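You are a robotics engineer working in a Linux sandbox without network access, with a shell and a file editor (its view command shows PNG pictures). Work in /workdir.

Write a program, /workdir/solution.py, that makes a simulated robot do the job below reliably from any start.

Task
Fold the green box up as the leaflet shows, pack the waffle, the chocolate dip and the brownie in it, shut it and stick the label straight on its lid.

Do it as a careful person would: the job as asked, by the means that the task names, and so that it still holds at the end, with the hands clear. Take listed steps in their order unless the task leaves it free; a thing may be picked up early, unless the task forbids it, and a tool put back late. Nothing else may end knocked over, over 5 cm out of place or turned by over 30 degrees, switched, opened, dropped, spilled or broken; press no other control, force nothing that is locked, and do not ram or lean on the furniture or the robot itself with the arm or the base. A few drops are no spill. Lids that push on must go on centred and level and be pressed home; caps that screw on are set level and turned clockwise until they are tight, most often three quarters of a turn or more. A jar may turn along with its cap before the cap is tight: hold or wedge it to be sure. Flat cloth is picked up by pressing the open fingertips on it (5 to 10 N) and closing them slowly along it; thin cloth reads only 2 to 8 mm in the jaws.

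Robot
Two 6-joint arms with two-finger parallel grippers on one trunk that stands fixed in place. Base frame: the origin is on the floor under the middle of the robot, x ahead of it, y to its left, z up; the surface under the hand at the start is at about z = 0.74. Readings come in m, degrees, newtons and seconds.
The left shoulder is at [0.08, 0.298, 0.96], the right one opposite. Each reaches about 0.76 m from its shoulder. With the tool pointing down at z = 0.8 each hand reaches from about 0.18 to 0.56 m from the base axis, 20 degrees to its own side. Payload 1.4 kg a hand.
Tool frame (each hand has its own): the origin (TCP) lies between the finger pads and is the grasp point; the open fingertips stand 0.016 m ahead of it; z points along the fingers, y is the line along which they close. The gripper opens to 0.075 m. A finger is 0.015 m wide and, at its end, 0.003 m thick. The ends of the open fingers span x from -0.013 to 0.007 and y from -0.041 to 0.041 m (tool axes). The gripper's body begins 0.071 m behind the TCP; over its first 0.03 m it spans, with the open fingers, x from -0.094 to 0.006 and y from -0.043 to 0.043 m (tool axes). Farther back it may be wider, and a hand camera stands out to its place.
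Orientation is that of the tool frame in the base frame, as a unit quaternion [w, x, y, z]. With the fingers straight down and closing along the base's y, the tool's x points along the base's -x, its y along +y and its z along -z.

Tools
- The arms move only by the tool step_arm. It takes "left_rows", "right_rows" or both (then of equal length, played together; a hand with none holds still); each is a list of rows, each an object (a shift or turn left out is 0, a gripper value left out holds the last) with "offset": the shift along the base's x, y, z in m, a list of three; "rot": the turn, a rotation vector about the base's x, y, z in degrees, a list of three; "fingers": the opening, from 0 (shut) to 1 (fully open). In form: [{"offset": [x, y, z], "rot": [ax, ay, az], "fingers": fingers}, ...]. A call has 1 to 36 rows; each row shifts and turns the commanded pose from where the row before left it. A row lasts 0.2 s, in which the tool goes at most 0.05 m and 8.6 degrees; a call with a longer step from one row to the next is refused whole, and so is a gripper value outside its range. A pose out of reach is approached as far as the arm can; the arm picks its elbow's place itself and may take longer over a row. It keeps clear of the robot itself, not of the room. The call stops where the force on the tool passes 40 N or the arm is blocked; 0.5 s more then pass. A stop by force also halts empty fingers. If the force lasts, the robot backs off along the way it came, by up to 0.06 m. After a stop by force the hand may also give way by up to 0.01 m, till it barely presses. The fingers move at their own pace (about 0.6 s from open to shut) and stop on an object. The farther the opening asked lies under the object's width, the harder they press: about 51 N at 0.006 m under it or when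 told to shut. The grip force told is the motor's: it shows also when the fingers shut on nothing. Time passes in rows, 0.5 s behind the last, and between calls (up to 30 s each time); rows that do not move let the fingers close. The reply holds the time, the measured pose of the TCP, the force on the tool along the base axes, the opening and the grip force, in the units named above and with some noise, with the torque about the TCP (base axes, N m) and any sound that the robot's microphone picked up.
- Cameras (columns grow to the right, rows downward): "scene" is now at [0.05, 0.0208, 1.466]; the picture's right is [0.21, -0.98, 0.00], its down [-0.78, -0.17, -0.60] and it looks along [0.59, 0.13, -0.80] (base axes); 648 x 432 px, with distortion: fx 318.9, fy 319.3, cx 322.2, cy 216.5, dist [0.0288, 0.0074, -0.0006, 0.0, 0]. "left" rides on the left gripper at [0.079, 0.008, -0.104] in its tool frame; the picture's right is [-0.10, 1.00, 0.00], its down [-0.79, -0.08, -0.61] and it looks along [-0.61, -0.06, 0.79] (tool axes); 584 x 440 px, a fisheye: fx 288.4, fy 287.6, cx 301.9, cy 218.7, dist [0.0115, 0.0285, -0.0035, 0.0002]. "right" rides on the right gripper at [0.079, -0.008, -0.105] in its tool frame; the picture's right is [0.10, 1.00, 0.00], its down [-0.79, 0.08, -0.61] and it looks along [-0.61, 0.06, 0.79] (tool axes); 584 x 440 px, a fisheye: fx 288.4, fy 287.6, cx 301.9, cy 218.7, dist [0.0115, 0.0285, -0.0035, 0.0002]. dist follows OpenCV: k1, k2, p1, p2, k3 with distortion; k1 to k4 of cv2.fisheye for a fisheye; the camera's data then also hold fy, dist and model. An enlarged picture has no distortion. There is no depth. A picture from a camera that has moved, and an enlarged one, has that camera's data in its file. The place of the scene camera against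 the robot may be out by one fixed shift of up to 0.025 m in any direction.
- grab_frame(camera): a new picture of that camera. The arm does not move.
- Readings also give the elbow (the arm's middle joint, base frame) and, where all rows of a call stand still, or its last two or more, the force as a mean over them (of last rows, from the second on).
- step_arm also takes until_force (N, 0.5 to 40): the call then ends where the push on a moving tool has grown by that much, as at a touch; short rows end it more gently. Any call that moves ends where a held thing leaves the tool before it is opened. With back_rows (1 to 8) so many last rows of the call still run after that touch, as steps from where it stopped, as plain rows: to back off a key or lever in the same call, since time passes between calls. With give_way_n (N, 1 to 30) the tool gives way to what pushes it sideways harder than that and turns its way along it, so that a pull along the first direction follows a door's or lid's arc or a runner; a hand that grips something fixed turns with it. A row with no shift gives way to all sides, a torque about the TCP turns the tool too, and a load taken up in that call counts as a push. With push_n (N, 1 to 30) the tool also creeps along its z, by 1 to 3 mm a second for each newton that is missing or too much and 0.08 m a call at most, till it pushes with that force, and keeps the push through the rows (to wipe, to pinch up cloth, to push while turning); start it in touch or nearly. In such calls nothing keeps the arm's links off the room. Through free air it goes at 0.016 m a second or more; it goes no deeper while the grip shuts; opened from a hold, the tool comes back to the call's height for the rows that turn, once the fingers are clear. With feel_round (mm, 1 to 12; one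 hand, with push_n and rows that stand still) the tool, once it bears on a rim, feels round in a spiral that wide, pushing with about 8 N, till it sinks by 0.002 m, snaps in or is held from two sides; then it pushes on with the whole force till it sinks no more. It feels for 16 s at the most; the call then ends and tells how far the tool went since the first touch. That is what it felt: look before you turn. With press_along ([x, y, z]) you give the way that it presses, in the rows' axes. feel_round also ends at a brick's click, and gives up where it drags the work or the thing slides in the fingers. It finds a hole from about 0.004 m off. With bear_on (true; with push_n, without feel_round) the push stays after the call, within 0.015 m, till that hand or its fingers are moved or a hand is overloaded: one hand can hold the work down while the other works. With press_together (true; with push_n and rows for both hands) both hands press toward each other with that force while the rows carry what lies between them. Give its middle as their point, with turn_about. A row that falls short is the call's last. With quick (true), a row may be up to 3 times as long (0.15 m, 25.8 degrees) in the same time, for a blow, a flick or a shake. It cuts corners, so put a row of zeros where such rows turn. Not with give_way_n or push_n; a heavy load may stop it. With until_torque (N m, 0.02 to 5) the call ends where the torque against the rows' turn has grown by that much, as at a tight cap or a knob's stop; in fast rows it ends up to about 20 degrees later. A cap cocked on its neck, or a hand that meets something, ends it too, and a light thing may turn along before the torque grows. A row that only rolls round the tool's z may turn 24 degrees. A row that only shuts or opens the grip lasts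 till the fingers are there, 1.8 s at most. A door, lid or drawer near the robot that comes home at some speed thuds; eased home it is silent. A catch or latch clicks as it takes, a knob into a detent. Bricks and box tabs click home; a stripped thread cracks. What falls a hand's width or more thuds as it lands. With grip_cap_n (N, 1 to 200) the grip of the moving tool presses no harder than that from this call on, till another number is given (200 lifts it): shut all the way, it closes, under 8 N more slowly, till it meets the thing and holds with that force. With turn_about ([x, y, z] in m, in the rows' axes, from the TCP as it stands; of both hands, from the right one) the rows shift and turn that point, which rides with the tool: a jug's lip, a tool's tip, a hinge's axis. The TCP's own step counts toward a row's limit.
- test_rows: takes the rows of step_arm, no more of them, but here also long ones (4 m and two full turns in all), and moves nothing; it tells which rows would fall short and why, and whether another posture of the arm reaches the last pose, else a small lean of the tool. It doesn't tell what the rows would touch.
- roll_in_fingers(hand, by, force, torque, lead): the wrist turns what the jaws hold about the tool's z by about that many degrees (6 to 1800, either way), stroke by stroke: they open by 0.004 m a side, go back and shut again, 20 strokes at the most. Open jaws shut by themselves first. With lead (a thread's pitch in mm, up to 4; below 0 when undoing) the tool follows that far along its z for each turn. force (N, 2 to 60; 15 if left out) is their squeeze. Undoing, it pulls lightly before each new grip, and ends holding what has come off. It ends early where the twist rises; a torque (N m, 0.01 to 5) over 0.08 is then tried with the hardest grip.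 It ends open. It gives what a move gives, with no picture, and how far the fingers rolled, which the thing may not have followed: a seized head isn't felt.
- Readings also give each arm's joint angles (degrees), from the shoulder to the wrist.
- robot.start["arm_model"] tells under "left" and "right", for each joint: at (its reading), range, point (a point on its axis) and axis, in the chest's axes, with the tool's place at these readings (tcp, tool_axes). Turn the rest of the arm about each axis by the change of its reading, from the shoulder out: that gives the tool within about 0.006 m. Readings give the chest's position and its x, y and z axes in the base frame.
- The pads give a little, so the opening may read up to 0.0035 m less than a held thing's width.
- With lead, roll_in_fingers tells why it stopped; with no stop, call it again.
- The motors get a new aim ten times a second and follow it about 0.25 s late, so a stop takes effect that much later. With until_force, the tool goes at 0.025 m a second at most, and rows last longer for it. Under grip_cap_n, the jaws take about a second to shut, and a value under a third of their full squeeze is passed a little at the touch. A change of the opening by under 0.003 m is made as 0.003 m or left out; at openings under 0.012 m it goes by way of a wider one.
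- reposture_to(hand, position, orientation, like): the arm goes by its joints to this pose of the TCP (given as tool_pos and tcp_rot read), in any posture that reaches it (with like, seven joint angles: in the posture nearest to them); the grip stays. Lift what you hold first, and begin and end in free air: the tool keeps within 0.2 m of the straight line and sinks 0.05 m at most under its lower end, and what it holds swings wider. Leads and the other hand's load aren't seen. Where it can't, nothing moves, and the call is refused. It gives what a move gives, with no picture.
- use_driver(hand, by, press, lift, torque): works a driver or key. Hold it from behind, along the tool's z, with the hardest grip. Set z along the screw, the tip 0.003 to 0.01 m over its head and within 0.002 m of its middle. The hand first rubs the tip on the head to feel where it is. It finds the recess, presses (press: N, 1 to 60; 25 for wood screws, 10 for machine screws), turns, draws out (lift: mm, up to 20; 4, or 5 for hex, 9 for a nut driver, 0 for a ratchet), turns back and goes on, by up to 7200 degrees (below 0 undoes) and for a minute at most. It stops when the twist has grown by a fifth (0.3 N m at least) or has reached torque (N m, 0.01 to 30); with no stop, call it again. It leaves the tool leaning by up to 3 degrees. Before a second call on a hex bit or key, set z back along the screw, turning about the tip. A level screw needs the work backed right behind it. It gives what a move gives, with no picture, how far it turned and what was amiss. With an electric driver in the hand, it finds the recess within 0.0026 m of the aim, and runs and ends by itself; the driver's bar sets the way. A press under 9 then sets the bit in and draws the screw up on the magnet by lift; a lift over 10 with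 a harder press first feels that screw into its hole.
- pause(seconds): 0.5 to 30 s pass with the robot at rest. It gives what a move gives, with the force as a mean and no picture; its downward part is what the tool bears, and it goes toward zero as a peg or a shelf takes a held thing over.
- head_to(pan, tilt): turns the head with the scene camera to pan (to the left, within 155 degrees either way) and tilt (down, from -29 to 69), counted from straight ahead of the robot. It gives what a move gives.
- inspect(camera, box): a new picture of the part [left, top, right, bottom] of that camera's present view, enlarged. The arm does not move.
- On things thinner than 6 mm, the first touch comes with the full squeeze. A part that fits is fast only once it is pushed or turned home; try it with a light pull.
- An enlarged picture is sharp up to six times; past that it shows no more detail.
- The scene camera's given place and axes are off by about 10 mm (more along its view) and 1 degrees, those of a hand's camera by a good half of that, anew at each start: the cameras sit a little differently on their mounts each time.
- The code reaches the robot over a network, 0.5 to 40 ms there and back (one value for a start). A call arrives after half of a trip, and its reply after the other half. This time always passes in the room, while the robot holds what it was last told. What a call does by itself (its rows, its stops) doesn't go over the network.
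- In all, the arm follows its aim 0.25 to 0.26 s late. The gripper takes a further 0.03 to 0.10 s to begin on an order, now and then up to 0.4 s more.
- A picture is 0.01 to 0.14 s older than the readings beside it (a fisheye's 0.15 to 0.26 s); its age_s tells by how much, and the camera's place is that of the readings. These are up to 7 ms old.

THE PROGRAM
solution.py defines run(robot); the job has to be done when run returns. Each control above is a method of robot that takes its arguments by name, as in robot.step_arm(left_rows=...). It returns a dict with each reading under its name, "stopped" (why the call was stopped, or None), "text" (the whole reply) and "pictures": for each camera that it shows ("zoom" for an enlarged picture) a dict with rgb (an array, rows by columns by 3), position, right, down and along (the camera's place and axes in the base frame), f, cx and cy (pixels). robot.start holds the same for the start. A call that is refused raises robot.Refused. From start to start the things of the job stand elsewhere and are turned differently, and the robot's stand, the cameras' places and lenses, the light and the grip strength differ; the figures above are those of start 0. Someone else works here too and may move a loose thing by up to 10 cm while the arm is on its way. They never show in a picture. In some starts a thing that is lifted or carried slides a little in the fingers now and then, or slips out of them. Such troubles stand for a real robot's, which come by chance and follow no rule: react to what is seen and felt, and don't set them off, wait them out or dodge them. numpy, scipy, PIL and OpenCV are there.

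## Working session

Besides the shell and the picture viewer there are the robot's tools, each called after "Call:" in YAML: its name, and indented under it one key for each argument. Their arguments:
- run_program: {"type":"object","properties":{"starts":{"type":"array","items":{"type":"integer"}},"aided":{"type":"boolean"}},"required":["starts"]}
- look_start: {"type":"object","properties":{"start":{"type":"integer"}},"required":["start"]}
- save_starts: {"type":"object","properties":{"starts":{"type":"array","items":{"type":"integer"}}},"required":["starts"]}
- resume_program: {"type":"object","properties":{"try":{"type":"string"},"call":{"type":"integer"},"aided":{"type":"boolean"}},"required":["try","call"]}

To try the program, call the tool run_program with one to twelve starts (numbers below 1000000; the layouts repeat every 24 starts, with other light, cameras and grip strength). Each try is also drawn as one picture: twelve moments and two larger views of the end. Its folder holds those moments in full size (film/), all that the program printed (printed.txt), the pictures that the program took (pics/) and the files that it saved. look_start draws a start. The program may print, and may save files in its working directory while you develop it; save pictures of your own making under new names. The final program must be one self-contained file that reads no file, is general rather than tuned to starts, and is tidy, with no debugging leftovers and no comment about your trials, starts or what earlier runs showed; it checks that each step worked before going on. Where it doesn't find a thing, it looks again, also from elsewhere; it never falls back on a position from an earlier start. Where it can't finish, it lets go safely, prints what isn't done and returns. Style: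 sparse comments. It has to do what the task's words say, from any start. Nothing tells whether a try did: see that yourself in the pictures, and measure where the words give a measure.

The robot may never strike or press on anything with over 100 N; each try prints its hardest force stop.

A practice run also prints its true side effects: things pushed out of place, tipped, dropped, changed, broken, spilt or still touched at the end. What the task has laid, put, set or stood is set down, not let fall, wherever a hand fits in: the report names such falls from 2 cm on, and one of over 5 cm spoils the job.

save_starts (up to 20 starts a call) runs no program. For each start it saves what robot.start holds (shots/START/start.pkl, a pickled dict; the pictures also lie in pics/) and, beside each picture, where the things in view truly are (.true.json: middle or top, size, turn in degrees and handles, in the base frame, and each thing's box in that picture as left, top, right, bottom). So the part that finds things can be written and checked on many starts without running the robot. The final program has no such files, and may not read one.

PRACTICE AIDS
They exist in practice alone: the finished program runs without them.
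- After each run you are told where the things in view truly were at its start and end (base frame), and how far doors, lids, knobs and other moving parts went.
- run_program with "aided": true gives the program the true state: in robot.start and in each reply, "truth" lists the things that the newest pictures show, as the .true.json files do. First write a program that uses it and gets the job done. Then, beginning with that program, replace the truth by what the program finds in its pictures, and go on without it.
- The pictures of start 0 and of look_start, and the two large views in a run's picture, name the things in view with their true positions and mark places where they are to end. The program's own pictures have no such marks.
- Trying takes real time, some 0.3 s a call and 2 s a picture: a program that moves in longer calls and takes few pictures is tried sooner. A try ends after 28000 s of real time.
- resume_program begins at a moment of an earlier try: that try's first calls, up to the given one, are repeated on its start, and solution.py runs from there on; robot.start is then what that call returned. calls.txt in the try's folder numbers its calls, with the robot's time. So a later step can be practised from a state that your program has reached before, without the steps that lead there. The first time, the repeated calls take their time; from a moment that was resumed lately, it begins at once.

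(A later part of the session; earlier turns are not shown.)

```bash
cd /workdir; cat src/00_head.py src/10_model.py src/20_arm.py
```

```text
import re
from contextlib import suppress
from itertools import chain, islice

import numpy as np
import cv2
from scipy.ndimage import map_coordinates
from scipy.optimize import least_squares
from scipy.spatial import cKDTree
from scipy.spatial.transform import Rotation

HANDS = ("left", "right")
TABLE = 0.74


# ---------------------------------------------------------------- geometry

def unit(v):
    v = np.asarray(v, float)
    return v / (np.linalg.norm(v) + 1e-12)


def expm(w):
    return cv2.Rodrigues(np.asarray(w, float))[0]


def logm(R):
    return Rotation.from_matrix(R).as_rotvec()


def rx(deg):
    return expm([np.radians(deg), 0, 0])


def ry(deg):
    return expm([0, np.radians(deg), 0])


def rz(deg):
    return expm([0, 0, np.radians(deg)])


def pose(p=(0, 0, 0), R=None):
    T = np.eye(4)
    T[:3, 3] = p
    if R is not None:
        T[:3, :3] = R
    return T


def inv(T):
    return pose(-T[:3, :3].T @ T[:3, 3], T[:3, :3].T)


def apply(T, P):
    return np.asarray(P, float) @ T[:3, :3].T + T[:3, 3]


def hinge(point, axis, rad):
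    R = expm(np.asarray(axis, float) * rad)
    return pose(point - R @ point, R)


def blend(A, B, s):
    turn = logm(B[:3, :3] @ A[:3, :3].T)
    return pose(A[:3, 3] + s * (B[:3, 3] - A[:3, 3]), expm(s * turn) @ A[:3, :3])


def gap(A, B):
    return np.linalg.norm(B[:3, 3] - A[:3, 3]), np.degrees(np.linalg.norm(logm(B[:3, :3] @ A[:3, :3].T)))


def polar(degrees, radius):
    return radius * np.cos(np.radians(degrees)), radius * np.sin(np.radians(degrees))


def tan(degrees):
    return np.tan(np.radians(degrees))


def wrap(deg):
    return (deg + 180.0) % 360.0 - 180.0


def read_pose(reply, hand):
    w, x, y, z = reply[hand + "_tcp_rot"]
    return pose(reply[hand + "_tool_pos"], Rotation.from_quat([x, y, z, w]).as_matrix())


DOWN = np.diag([-1.0, 1.0, -1.0])
REAL_JOINTS = [0, 1, 3, 4, 5, 6]


def read_joints(reply, hand):
    return np.radians(np.array(reply[hand + "_joint angles"], float)[REAL_JOINTS])


class Chain:
    """Kinematics of one arm, in the base frame."""

    def __init__(self, start, hand):
        m = start["arm_model"][hand]
        chest = pose(start["chest position"], np.array(start["chest axes"], float).T)
        self.zero = np.radians(np.array(m["at"], float)[REAL_JOINTS])
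        self.low, self.high = np.radians(np.array(m["range"], float)[REAL_JOINTS]).T
        self.points = apply(chest, np.array(m["point"], float)[REAL_JOINTS])
        self.axes = np.array([chest[:3, :3] @ unit(a) for a in np.array(m["axis"], float)[REAL_JOINTS]])
        R = Rotation.from_matrix(np.array(m["tool_axes"], float).T).as_matrix()
        self.home = chest @ pose(m["tcp"], R)

    def frames(self, q):
        T, points, axes = np.eye(4), np.zeros((6, 3)), np.zeros((6, 3))
        for i in range(6):
            points[i] = T[:3, :3] @ self.points[i] + T[:3, 3]
            axes[i] = T[:3, :3] @ self.axes[i]
            T = T @ hinge(self.points[i], self.axes[i], q[i] - self.zero[i])
        return T @ self.home, points, axes

    def fk(self, q):
        return self.frames(q)[0]

    def jacobian(self, q):
        T, points, axes = self.frames(q)
        return T, np.vstack([np.cross(axes, T[:3, 3] - points).T, axes.T])

    def ik(self, goal, q, margin=(0.0, 0.0), stiff=0.15):
        low, high = self.low + margin[0], self.high - margin[1]
        q = np.array(q, float)
        weight = np.array([1, 1, 1, stiff, stiff, stiff])
        for _ in range(40):
            T, J = self.jacobian(q)
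            e = np.r_[goal[:3, 3] - T[:3, 3], logm(goal[:3, :3] @ T[:3, :3].T)] * weight
            J = J * weight[:, None]
            for _ in range(3):
                dq = np.linalg.solve(J.T @ J + 2e-5 * np.eye(6), J.T @ e)
                stuck = ((q <= low) & (dq < 0)) | ((q >= high) & (dq > 0))
                if not stuck.any():
                    break
                J[:, stuck] = 0
            before, q = q, np.clip(q + dq * min(1.0, 0.35 / (np.abs(dq).max() + 1e-9)), low, high)
            if np.abs(q - before).max() < 5e-5:
                break
        return q, np.abs(e).max()
# ---------------------------------------------------------------- the box
# Box frame: origin in the middle of its floor, x to its right, y toward the lid, z up.

def mirrored(points, sx=1, sy=1):
    return [(sx * x, sy * y) for x, y in points][::sx * sy]


def box_panels():
    """name: (parent, point on the crease, axis of folding, outline), in mm on the flat blank."""
    ear = [(100, 65), (152.5, 65), (156.3, 68.8), (156.3, 110.7), (131, 125), (100, 127)]
    wing = [(92.2, 132.7), (101.5, 133.7), (110.5, 137.5), (120.3, 144.3), (131.5, 155.5), (143, 171),
            (150.3, 182.5), (150.3, 221.5), (92.2, 242.5)]
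    corner = [(87, 249.1), (87, 289), (85, 297.5), (79.5, 305.5), (73.5, 309.2), (65, 311)]
    notch = [(-11, -129.3), (-9.5, -123.6), (-5.5, -119.6), (0, -118.1), (5.5, -119.6), (9.5, -123.6), (11, -129.3)]

    def rect(x0, x1, y0, y1):
        return [(x0, y0), (x1, y0), (x1, y1), (x0, y1)]

    panels = {
        "floor": (None, (0, 0), (1, 0), rect(-103.3, 103.3, -61.6, 61.6)),
        "front": ("floor", (0, -61.6), (-1, 0), [(-100, -129.3)] + notch + [(100, -129.3), (100, -61.6), (-100, -61.6)]),
        "back": ("floor", (0, 61.6), (1, 0), rect(-100, 100, 61.6, 129.7)),
        "lid": ("back", (0, 129.7), (1, 0), rect(-92.2, 92.2, 129.7, 249.1)),
        "tuck": ("lid", (0, 249.1), (1, 0), corner + mirrored(corner, -1)),
    }
    for s, side in ((-1, "L"), (1, "R")):
        axis = (0, -s)
        panels["fear" + side] = ("front", (100 * s, 0), axis, mirrored(ear, s, -1))
        panels["bear" + side] = ("back", (100 * s, 0), axis, mirrored(ear, s))
        panels["wing" + side] = ("lid", (92.2 * s, 0), axis, mirrored(wing, s))
        panels["outer" + side] = ("floor", (103.3 * s, 0), axis, mirrored(rect(103.3, 171.3, -62.7, 62.7), s))
        panels["top" + side] = ("outer" + side, (171.3 * s, 0), axis, mirrored(rect(171.3, 178.1, -58.2, 58.2), s))
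        panels["inner" + side] = ("top" + side, (178.1 * s, 0), axis,
                                  mirrored([(178.1, -58.2), (242.5, -55.5), (242.5, 55.5), (178.1, 58.2)], s))
    return {name: (parent, np.array([*point, 0]) / 1000, np.array([*axis, 0.0]),
                   np.array([(x, y, 0) for x, y in outline]) / 1000)
            for name, (parent, point, axis, outline) in panels.items()}


PANELS = box_panels()
CREASES = [name for name in PANELS if name != "floor"]
CARD = 0.0016


def panel_poses(T, angles):
    poses = {}
    for name, (parent, point, axis, _) in PANELS.items():
        poses[name] = T if parent is None else poses[parent] @ hinge(point, axis, np.radians(angles.get(name, 0.0)))
    return poses


def inside(outline, P):
    x, y = P[:, 0, None], P[:, 1, None]
    a, b = outline, np.roll(outline, -1, 0)
    dy = np.where(b[:, 1] == a[:, 1], 1e-12, b[:, 1] - a[:, 1])
    crossing = ((a[:, 1] > y) != (b[:, 1] > y)) & (x < a[:, 0] + (y - a[:, 1]) * (b[:, 0] - a[:, 0]) / dy)
    return crossing.sum(1) % 2 == 1


def edge_samples(step=0.005):
    """Points along every panel's outline: place, direction, panel, and whether it is a cut edge."""
    points, tangents, owners = [], [], []
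    for k, (_, _, _, outline) in enumerate(PANELS.values()):
        for a, b in zip(outline, np.roll(outline, -1, 0)):
            n = int(round(np.linalg.norm(b - a) / step))
            for i in range(n):
                points.append(a + (b - a) * (i + 0.5) / n)
                tangents.append(unit(b - a))
                owners.append(k)
    points, tangents = np.array(points), np.array(tangents)
    outward = np.cross(tangents, [0, 0, 1.0])
    cut = ~np.any([inside(p[3], points + 0.001 * outward) for p in PANELS.values()], 0)
    open_edge = ~np.any([inside(p[3], points + 0.006 * outward) for p in PANELS.values()], 0)
    return points, tangents, outward, np.array(owners), cut, open_edge


EDGE_POINT, EDGE_ALONG, EDGE_OUT, EDGE_OWNER, EDGE_CUT, EDGE_OPEN = edge_samples()
UPRIGHT = {name: 0.0 if name.startswith(("lid", "tuck", "wing")) else 90.0 for name in CREASES}


def grid(xs, ys):
    return np.array([(x, y, 0) for x in xs for y in ys], float)


def face_samples(outline, step=0.008):
    P = grid(*(np.linspace(a + 2e-4, b - 2e-4, int((b - a) / step) + 2) for a, b in zip(outline.min(0)[:2], outline.max(0)[:2])))
    return P[inside(outline, P)]


FACES = {name: face_samples(panel[3]) for name, panel in PANELS.items()}


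def box_points(B, angles):
    return np.concatenate([apply(T, FACES[name]) for name, T in panel_poses(B, angles).items()])


# ---------------------------------------------------------------- cameras

class View:
    """A picture with its camera; T maps camera axes (right, down, along) to the base frame."""

    def __init__(self, picture):
        self.rgb = np.asarray(picture["rgb"])
        R = np.array([picture["right"], picture["down"], picture["along"]], float).T
        self.T = pose(picture["position"], Rotation.from_matrix(R).as_matrix())
        self.f = np.array([picture["f"], picture.get("fy", picture["f"])], float)
        self.c = np.array([picture["cx"], picture["cy"]], float)
        self.model = picture.get("model")
        self.dist = np.array(picture.get("dist", np.zeros(5)), float)
        self.size = np.array(self.rgb.shape[1::-1])
        self.smooth = cv2.GaussianBlur(self.rgb.astype(np.float32), (0, 0), 0.7)
        r, g, b = np.moveaxis(self.smooth, -1, 0)
        self.light = (r + g + b) / 3
        self.green = g - (r + b) / 2
        self.greenness = np.minimum(g - r, 1.6 * (g - b)) / (g + 12)

    def project(self, P, T=None):
        T = self.T if T is None else T
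        d = (np.asarray(P, float) - T[:3, 3]) @ T[:3, :3]
        k = self.dist
        if self.model == "fisheye":
            r = np.hypot(d[..., 0], d[..., 1]) + 1e-12
            t = np.minimum(np.arctan2(r, d[..., 2]), 1.7)
            m = d[..., :2] * (t * (1 + t**2 * (k[0] + t**2 * (k[1] + t**2 * (k[2] + t**2 * k[3])))) / r)[..., None]
        else:
            m = d[..., :2] / np.maximum(d[..., 2:], 1e-3)
            if self.model:
                x, y = m[..., 0], m[..., 1]
                r2 = np.minimum(x * x + y * y, 3.0)
                s = 1 + r2 * (k[0] + r2 * (k[1] + r2 * k[4]))
                m = np.stack([x * s + 2 * k[2] * x * y + k[3] * (r2 + 2 * x * x),
                              y * s + k[2] * (r2 + 2 * y * y) + 2 * k[3] * x * y], -1)
        return m * self.f + self.c

    def rays(self, pixels):
        m = ((np.asarray(pixels, float) - self.c) / self.f).reshape(-1, 1, 2)
        if self.model == "fisheye":
            m = cv2.fisheye.undistortPoints(m, np.eye(3), self.dist[:4])
        elif self.model:
            m = cv2.undistortPoints(m, np.eye(3), self.dist)
        d = np.c_[m.reshape(-1, 2), np.ones(len(m))] @ self.T[:3, :3].T
        return d / np.linalg.norm(d, axis=1, keepdims=True)

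    def on_plane(self, pixels, z):
        d = self.rays(pixels)
        return self.T[:3, 3] + d * ((z - self.T[2, 3]) / np.minimum(d[:, 2], -1e-3))[:, None]

    def within(self, pixels, border=3):
        ok = np.all((pixels > border) & (pixels < self.size - 1 - border), -1)
        if self.model == "fisheye":
            ok &= np.linalg.norm((pixels - self.c) / self.f, axis=-1) < 1.02
        return ok

    def sample(self, layer, pixels):
        return map_coordinates(layer, [pixels[..., 1], pixels[..., 0]], order=1, mode="nearest")


def nudge(T, x):
    return pose(T[:3, 3] + x[:3], expm(x[3:6]) @ T[:3, :3])
# ---------------------------------------------------------------- arms

class Trouble(Exception):
    pass


class Stopped(Trouble):
    pass


FRICTION = np.radians([0.15, 1.1, 0.85, 0.6, 0.65, 0.55])
PLAY = np.radians([-0.12, -0.06, 0.02, -0.05, -0.14, -0.2])
SAG = np.radians([0.0, 0.04, 0.05, 0.5, 0.1, 0.04])
SOFTNESS = 1 / np.array([80.0, 80.0, 80.0, 10.5, 10.5, 10.5])
OPEN = 0.075
TIP = np.array([0.0, 0.0, 0.016])
PALM = np.array([0.0, 0.0, -0.071])
HAND = np.array([(x, y * s, z) for s in (-1, 1) for x, y, z in (
    (0, 40, 16), (7, 58, -60), (-94, 43, -71), (-94, 43, -101), (94, 22, -92), (94, 22, -120))]) / 1000
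# Balls that stand for the hand: place in the tool frame, then the radius kept from the trunk and from the other arm.
BALLS = np.array([(0, 0, 0, -58, 17), (3, 38, 12, -54, 5), (3, -38, 12, -54, 5), (-45, 0, -86, 1, 15),
                  (-85, 35, -86, -31, 16), (-85, -35, -86, -31, 16), (0, 35, -86, -33, 8), (0, -35, -86, -33, 8),
                  (79, 0, -104, -39, 14), (-44, 0, -140, -35, 31), (40, 0, -120, -53, 10),
                  (0, 0, 0, -25, 34), (0, 0, 0, -19, 46), (0, 0, 0, -5, 51)]) / 1000


# Balls that enclose the hand: place in the tool frame and radius.
HULL = np.array([(x, y, -90, 23) for x in (-74, -44, -14) for y in (-24, 24)]
                + [(-44, 0, -128, 36), (-44, 0, -165, 36), (79, 0, -106, 23), (40, 0, -120, 14)]
                + [(x, y * s, z, r) for s in (-1, 1) for x, y, z, r in ((0, 30, 6, 12), (-8, 30, -22, 15), (-14, 30, -50, 18), (-46, 30, -56, 16))]) / 1000


def beyond(a, b):
    return np.hypot(np.maximum(a, 0), np.maximum(b, 0)) + np.minimum(np.maximum(a, b), 0)


class Arm:
    """One arm: what it was told, where its motors are, and where the tool then truly is."""

    def __init__(self, start, hand):
        self.hand = hand
        self.side = -1 if hand == "left" else 1
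        self.chain = Chain(start, hand)
        self.told = read_pose(start, hand)
        self.q = read_joints(start, hand)
        self.aim = self.q.copy()
        self.way = np.zeros(6)
        self.trim = np.zeros(6)
        self.load = np.zeros(3)
        self.contact = TIP
        self.cargo = np.zeros((0, 3))
        self.strain = np.zeros(6)
        self.offsets = np.zeros(6)
        self.base = np.eye(4)
        self.mount = inv(self.told) @ View(start["pictures"][hand]).T
        self.goal = self.true_pose(self.q)
        self.read(start)

    def read(self, reply):
        self.q = self.chain.ik(read_pose(reply, self.hand), read_joints(reply, self.hand))[0]
        self.force = np.array(reply[self.hand + "_wrist_force"], float)
        self.width = reply[self.hand + "_grip_width"]

    def gravity(self, q):
        T, P, A = self.chain.frames(q)
        links = [((P[1] + P[2]) / 2, 1.5), ((P[2] + P[3]) / 2, 1.0), ((P[3] + P[4]) / 2, 0.45),
                 ((P[4] + P[5]) / 2, 0.4), (apply(T, [-0.04, 0, -0.09]), 0.75)]
        places = np.array([p for p, _ in links])
        weights = 9.81 * np.array([m for _, m in links])
        torque = np.zeros(6)
        for i in range(1, 6):
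            lever = weights[i - 1:] @ (places[i - 1:] - P[i])
            torque[i] = A[i, 1] * lever[0] - A[i, 0] * lever[1]
        return torque

    def flex(self, q, way):
        return SAG * (self.gravity(q) - self.strain) + PLAY * way

    def true_pose(self, q):
        return self.base @ self.chain.fk(q + self.offsets + self.flex(q, self.way))

    @property
    def T(self):
        return self.true_pose(self.q)

    @property
    def lag(self):
        return apply(self.goal, TIP) - apply(self.T, TIP)

    def solve(self, T, q):
        """Motor angles that put the tool at T, and by how much they miss it."""
        goal = inv(self.base) @ T
        for _ in range(2):
            shift = self.offsets + SAG * self.gravity(q)
            q, miss = self.chain.ik(goal, q + shift, (-0.06, -0.06))
            q = q - shift
        over = np.maximum(self.chain.low + 0.02 - q, q - self.chain.high + 0.02).max()
        return np.clip(q, self.chain.low, self.chain.high), max(miss, 0.15 * over)

    def command(self):
        q = self.aim + (FRICTION - PLAY) * self.way + self.trim + (SOFTNESS + SAG) * self.strain
        return self.chain.fk(np.clip(q, self.chain.low, self.chain.high))

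    def step_to(self, T, load, ease=2.0):
        """The command that brings the tool to T and has it push there with the force `load`."""
        q, miss = self.solve(T, self.aim)
        if miss > 0.001:
            q = self.nearest(T, self.aim, 0.35)
            d, a = gap(self.true_pose(q), T)
            if d > 0.012 or a > 20:
                raise Trouble("a place is out of the %s arm's reach" % self.hand)
        strain = self.chain.jacobian(q)[1].T @ np.r_[load, np.cross(T[:3, :3] @ self.contact, load)]
        change = q - self.aim + 0.5 * SOFTNESS * (strain - self.strain)
        self.way = np.clip(self.way + np.clip(change / np.radians(0.1), -ease, ease), -1, 1)
        self.trim *= np.exp(-np.abs(q - self.aim) / np.radians(8))
        self.aim, self.goal, self.load, self.strain = q, T, load, strain
        return self.command()

    def correct(self):
        """Shift the command so that joints stuck short of their aim get there."""
        error = self.aim - PLAY * self.way + SAG * self.strain - self.q
        off = np.abs(error) > np.radians([0.08, 0.08, 0.08, 0.2, 0.2, 0.4])
        turning = off & (error * self.way < 0.5 * np.abs(error))
        self.trim = np.clip(self.trim + np.where(off, error, 0) * np.where(turning, 0.0, 1.0), -0.03, 0.03)
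        self.trim = np.where(turning, 0.5 * self.trim - 0.15 * FRICTION * np.sign(error), self.trim)
        self.way = np.where(off, np.sign(error), self.way)
        return self.command()

    def eased(self, T, axis, elbow=50):
        """T, leaned about this axis through the fingertips as far as it takes to keep the elbow bent."""
        tip, start = apply(T, TIP), np.r_[self.aim[0], 0.9, 1.3, 0.7, self.aim[4:]]
        for lean in range(0, 40, 2):
            leaned = hinge(tip, axis, np.radians(lean)) @ T
            q, miss = self.solve(leaned, start)
            if miss < 0.001 and q[2] > np.radians(elbow):
                break
        return leaned

    def nearest(self, T, q, shy=1.0):
        """Motor angles well inside their ranges that bring the tool to T's place, turned as nearly like it as can be."""
        margin = shy * np.radians([[3, 3, 22, 4, 4, 3], [3, 3, 4, 4, 4, 3]])
        shift = self.offsets + SAG * self.gravity(q)
        return self.chain.ik(inv(self.base) @ T, q + shift, margin, 0.03)[0] - shift

    def route(self, stops):
        """Joint angles along straight lines through free air, bent where the joints can't follow them."""
        path, A = [self.aim], self.goal
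        for B in stops:
            last, turns = self.nearest(B, self.posture(B)), path[-1:]
            for T in line(A, B, 0.04, 7.0):
                turns.append(self.nearest(T, turns[-1]))
            if np.abs(turns[-1] - last).max() > 0.2 or np.abs(np.diff(turns, axis=0)).max() > 0.35:
                turns = np.linspace(path[-1], last, int(np.abs(last - path[-1]).max() / 0.1) + 2)
            path += list(turns[1:])
            A = self.true_pose(path[-1])
        return path[1:]

    def posture(self, T):
        """A first guess at the joints for T."""
        x, y, _ = T[:3, 3] - 0.15 * T[:3, 2] - self.chain.points[0]
        turn = np.arctan2(y, x)
        out, across = rz(np.degrees(turn))[:, :2].T @ T[:3, 2]
        q = np.r_[self.side * turn, 0.7, 1.5, 0.9 - np.arctan2(out, -T[2, 2]), np.arccos(self.side * across), 0]
        R = self.chain.fk(q)[:3, :3].T @ T[:3, :3]
        q[5] = self.side * np.arctan2(R[1, 0], R[0, 0])
        return self.chain.ik(T, np.clip(q, self.chain.low, self.chain.high))[0]

    def balls(self, q):
        T, P, _ = self.chain.frames(q)
        return np.r_[apply(T, BALLS[:-3, :3]), P[3:5], [(3 * P[3] + P[2]) / 4]]

    def hull(self, q):
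        """Centres and radii of balls that enclose the hand and the forearm."""
        T, P, A = self.chain.frames(q)
        arm = [P[4] - self.side * d * A[4] for d in (0, 0.025, 0.05)] + [P[3] + k * (P[2] - P[3]) for k in (0, 0.2, 0.4)]
        return np.r_[apply(T, HULL[:, :3]), arm, apply(T, self.cargo)], np.r_[HULL[:, 3], [0.036] * 3, [0.046] * 3, [0.012] * len(self.cargo)]

    def room(self, q, obstacles):
        centres, radii = self.hull(q)
        return obstacles.query(centres)[0] - radii

    def comfort(self, T, q=None):
        """Joints for T, and the least room (degrees or mm) to the joints' ends, the trunk and the table."""
        q, miss = self.solve(T, self.posture(T) if q is None else q)
        if miss > 0.001:
            return q, -10 - 1000 * miss
        x, y, z = self.balls(q).T
        trunk = np.minimum(beyond(x - 0.224, z - 0.911), beyond(np.hypot(x - 0.065, np.abs(y) - 0.3) - 0.118, z - 1.064))
        joints = np.degrees(np.minimum(q - self.chain.low, self.chain.high - q)) - [0, 0, 25, 0, 12, 0]
        return q, min(joints.min(), 1000 * (trunk - BALLS[:, 3]).min() - 10, 1000 * (z[-3:].min() - TABLE) - 45,
                      1000 * (apply(T, HAND[np.abs(HAND[:, 2]) > 0.05])[:, 2].min() - TABLE) - 3)

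    def restart(self, reply):
        """After a stop the robot aims at where the arm is."""
        self.told, self.aim = read_pose(reply, self.hand), self.q.copy()
        self.way, self.trim, self.strain, self.load = np.zeros(6), np.zeros(6), np.zeros(6), np.zeros(3)
        self.goal = self.T

    def reaches(self, poses, q=None):
        q = self.aim if q is None else q
        for T in poses:
            q, miss = self.solve(T, q)
            if miss > 0.001:
                return None
        return q


def line(A, B, step=0.03, turn=6.0):
    d, a = gap(A, B)
    n = int(max(1, np.ceil(d / step), np.ceil(a / turn)))
    return [blend(A, B, (i + 1) / n) for i in range(n)]


def through(A, poses, step=0.03, turn=6.0):
    path = []
    for B in poses:
        path += line(A, B, step, turn)
        A = B
    return path


def ramp(points, steps):
    """These tuples of numbers joined up, with no change larger than `steps`; the first is left out."""
    return [p for a, b in zip(points, points[1:]) for p in np.linspace(a, b, int(np.abs(np.subtract(b, a) / steps).max()) + 2)[1:]]


def shifted(T, d):
    return pose(T[:3, 3] + d, T[:3, :3])


def raised(T, dz):
    return shifted(T, [0, 0, dz])


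def lifted(T, clear):
    """T, raised till all of the hand is this high over the table."""
    return raised(T, max(0.0, TABLE + clear - apply(T, HAND)[:, 2].min()))


SHORTFALL = re.compile(r"(left|right) hand out of reach.*?\(row (\d+):.*?short by ([\d.]+) m and ([\d.]+) deg")


def as_row(A, B, fingers):
    row = {"offset": (B[:3, 3] - A[:3, 3]).tolist(), "rot": np.degrees(logm(B[:3, :3] @ A[:3, :3].T)).tolist()}
    return row if fingers is None else {**row, "fingers": float(fingers)}


class Rig:
    """The robot: plays paths of true tool poses on either or both arms."""

    def __init__(self, robot):
        self.robot = robot
        self.left, self.right = self.arms = [Arm(robot.start, hand) for hand in HANDS]
        self.reply = robot.start
        self.clicks = 0

    def other(self, arm):
        return self.right if arm is self.left else self.left

    def take(self, reply):
        self.reply = reply
        self.clicks += sum(row.count("click") for row in reply["text"].splitlines() if row.startswith("heard"))
        for arm in self.arms:
            arm.read(reply)

    def send(self, commands, skips=8, **options):
        """commands: {arm: [(commanded pose, fingers), ...]}, all equally long. Rows that fall short are skipped."""
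        tracks = {arm: [(arm.told, None)] for arm in commands}
        for stage in zip(*commands.values()):
            gaps = [gap(track[-1][0], T) for track, (T, _) in zip(tracks.values(), stage)]
            n = int(max(max(1, np.ceil(d / 0.049), np.ceil(a / 8.4)) for d, a in gaps))
            for track, (T, fingers) in zip(tracks.values(), stage):
                track += [(blend(track[-1][0], T, (i + 1) / n), fingers) for i in range(n)]
        total = len(track) - 1
        count = min(total, 36)
        self.take(self.robot.step_arm(**{arm.hand + "_rows": [as_row(A, *b) for (A, _), b in zip(track, track[1:count + 1])]
                                         for arm, track in tracks.items()}, **options))
        if "left the tool" in (self.reply["stopped"] or "") and skips:
            row = min(int(re.search(r"row (\d+)", self.reply["stopped"] + " row 1")[1]), total)
            rest = {arm: tracks[arm][row:] if arm in tracks else [(arm.told, None)] * (total + 1 - row) for arm in self.arms}
            for arm in self.arms:
                arm.told = read_pose(self.reply, arm.hand)
            return self.send(rest, skips - 1, **options)
        if self.reply["stopped"]:
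            why, holding = self.reply["stopped"], {arm: (arm.goal, 0.8 * arm.load) for arm in self.arms if arm not in commands}
            for arm in self.arms:
                arm.restart(self.reply)
            for arm, (T, load) in holding.items():
                if load.any():
                    self.play({arm: [T] * 3}, loads={arm: load})
            raise Stopped(why)
        short = {hand: (int(row), 1000 * float(d) + float(a)) for hand, row, d, a in SHORTFALL.findall(self.reply["text"])}
        count = min([count] + [row for row, _ in short.values()])
        for arm, track in tracks.items():
            before, arm.told = track[count - 1][0], track[count][0]
            if arm.hand in short:
                arm.told = blend(arm.told, before, min(1.0, short[arm.hand][1] / (gap(before, arm.told) @ np.array([1000, 1]) + 0.01)))
        if short and not skips:
            for arm in commands:
                arm.restart(self.reply)
                arm.told = tracks[arm][count - 1][0]
            raise Stopped("the arms can't follow a path")
        if count < total:
            self.send({arm: track[count + 1:] for arm, track in tracks.items()}, skips - bool(short), **options)

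    def play(self, paths, fingers=None, loads={}, ease=2.0, **options):
        """paths: {arm: [true poses]}, one pose a row; the shorter one waits at its end. Loads change evenly."""
        n = max(len(p) for p in paths.values())
        commands, before = {}, [dict(vars(arm)) for arm in self.arms]
        for arm in {*paths, *loads}:
            path = list(paths.get(arm, [arm.goal]))
            path += path[-1:] * (n - len(path))
            f = fingers.get(arm) if isinstance(fingers, dict) else fingers if arm in paths else None
            forces = np.linspace(arm.load, np.asarray(loads.get(arm, arm.load), float), n + 1)[1:]
            try:
                steps = [arm.step_to(T, load, ease) for T, load in zip(path, forces)]
            except Trouble:
                for each, state in zip(self.arms, before):
                    vars(each).update(state)
                raise
            commands[arm] = list(zip(steps, f if np.ndim(f) else [f] * n))
        self.send(commands, **options)

    def bear(self, loads, rows=4):
        self.play({arm: [arm.goal] * rows for arm in loads}, loads=loads)

    def settle(self, arms, tolerance=0.001, tries=4):
        for _ in range(tries):
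            late = [arm for arm in arms if gap(arm.T, arm.goal)[0] > tolerance]
            if not late:
                break
            self.send({arm: [(arm.correct(), None)] * 2 for arm in late})

    def insist(self, arm, tolerance, newtons, tries=6):
        """Pushes harder, up to this force, till the fingertips are at their goal; False if they don't get there."""
        for _ in range(tries):
            if np.linalg.norm(arm.lag) < tolerance:
                break
            J = arm.chain.jacobian(arm.q)[1][:3]
            load = arm.load + 0.6 * np.linalg.solve(J * SOFTNESS @ J.T, arm.lag)
            self.bear({arm: load * min(1.0, newtons / np.linalg.norm(load))}, 2)
        return np.linalg.norm(arm.lag) < tolerance

    def go(self, goals, fingers=None, step=0.035, turn=6.5, tolerance=None, **options):
        """goals: {arm: pose or list of poses}, joined by straight lines."""
        paths = {arm: through(arm.goal, g if isinstance(g, list) else [g], step, turn) for arm, g in goals.items()}
        self.play(paths, fingers, **options)
        if tolerance:
            self.settle(list(goals), tolerance)

    def grip(self, arm, fingers, **options):
        for _ in range(3):
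            before = arm.width
            self.send({arm: [(arm.told, fingers)] * 3}, **options)
            if abs(arm.width - before) < 0.002 or abs(arm.width - fingers * OPEN) < 0.004:
                break
```

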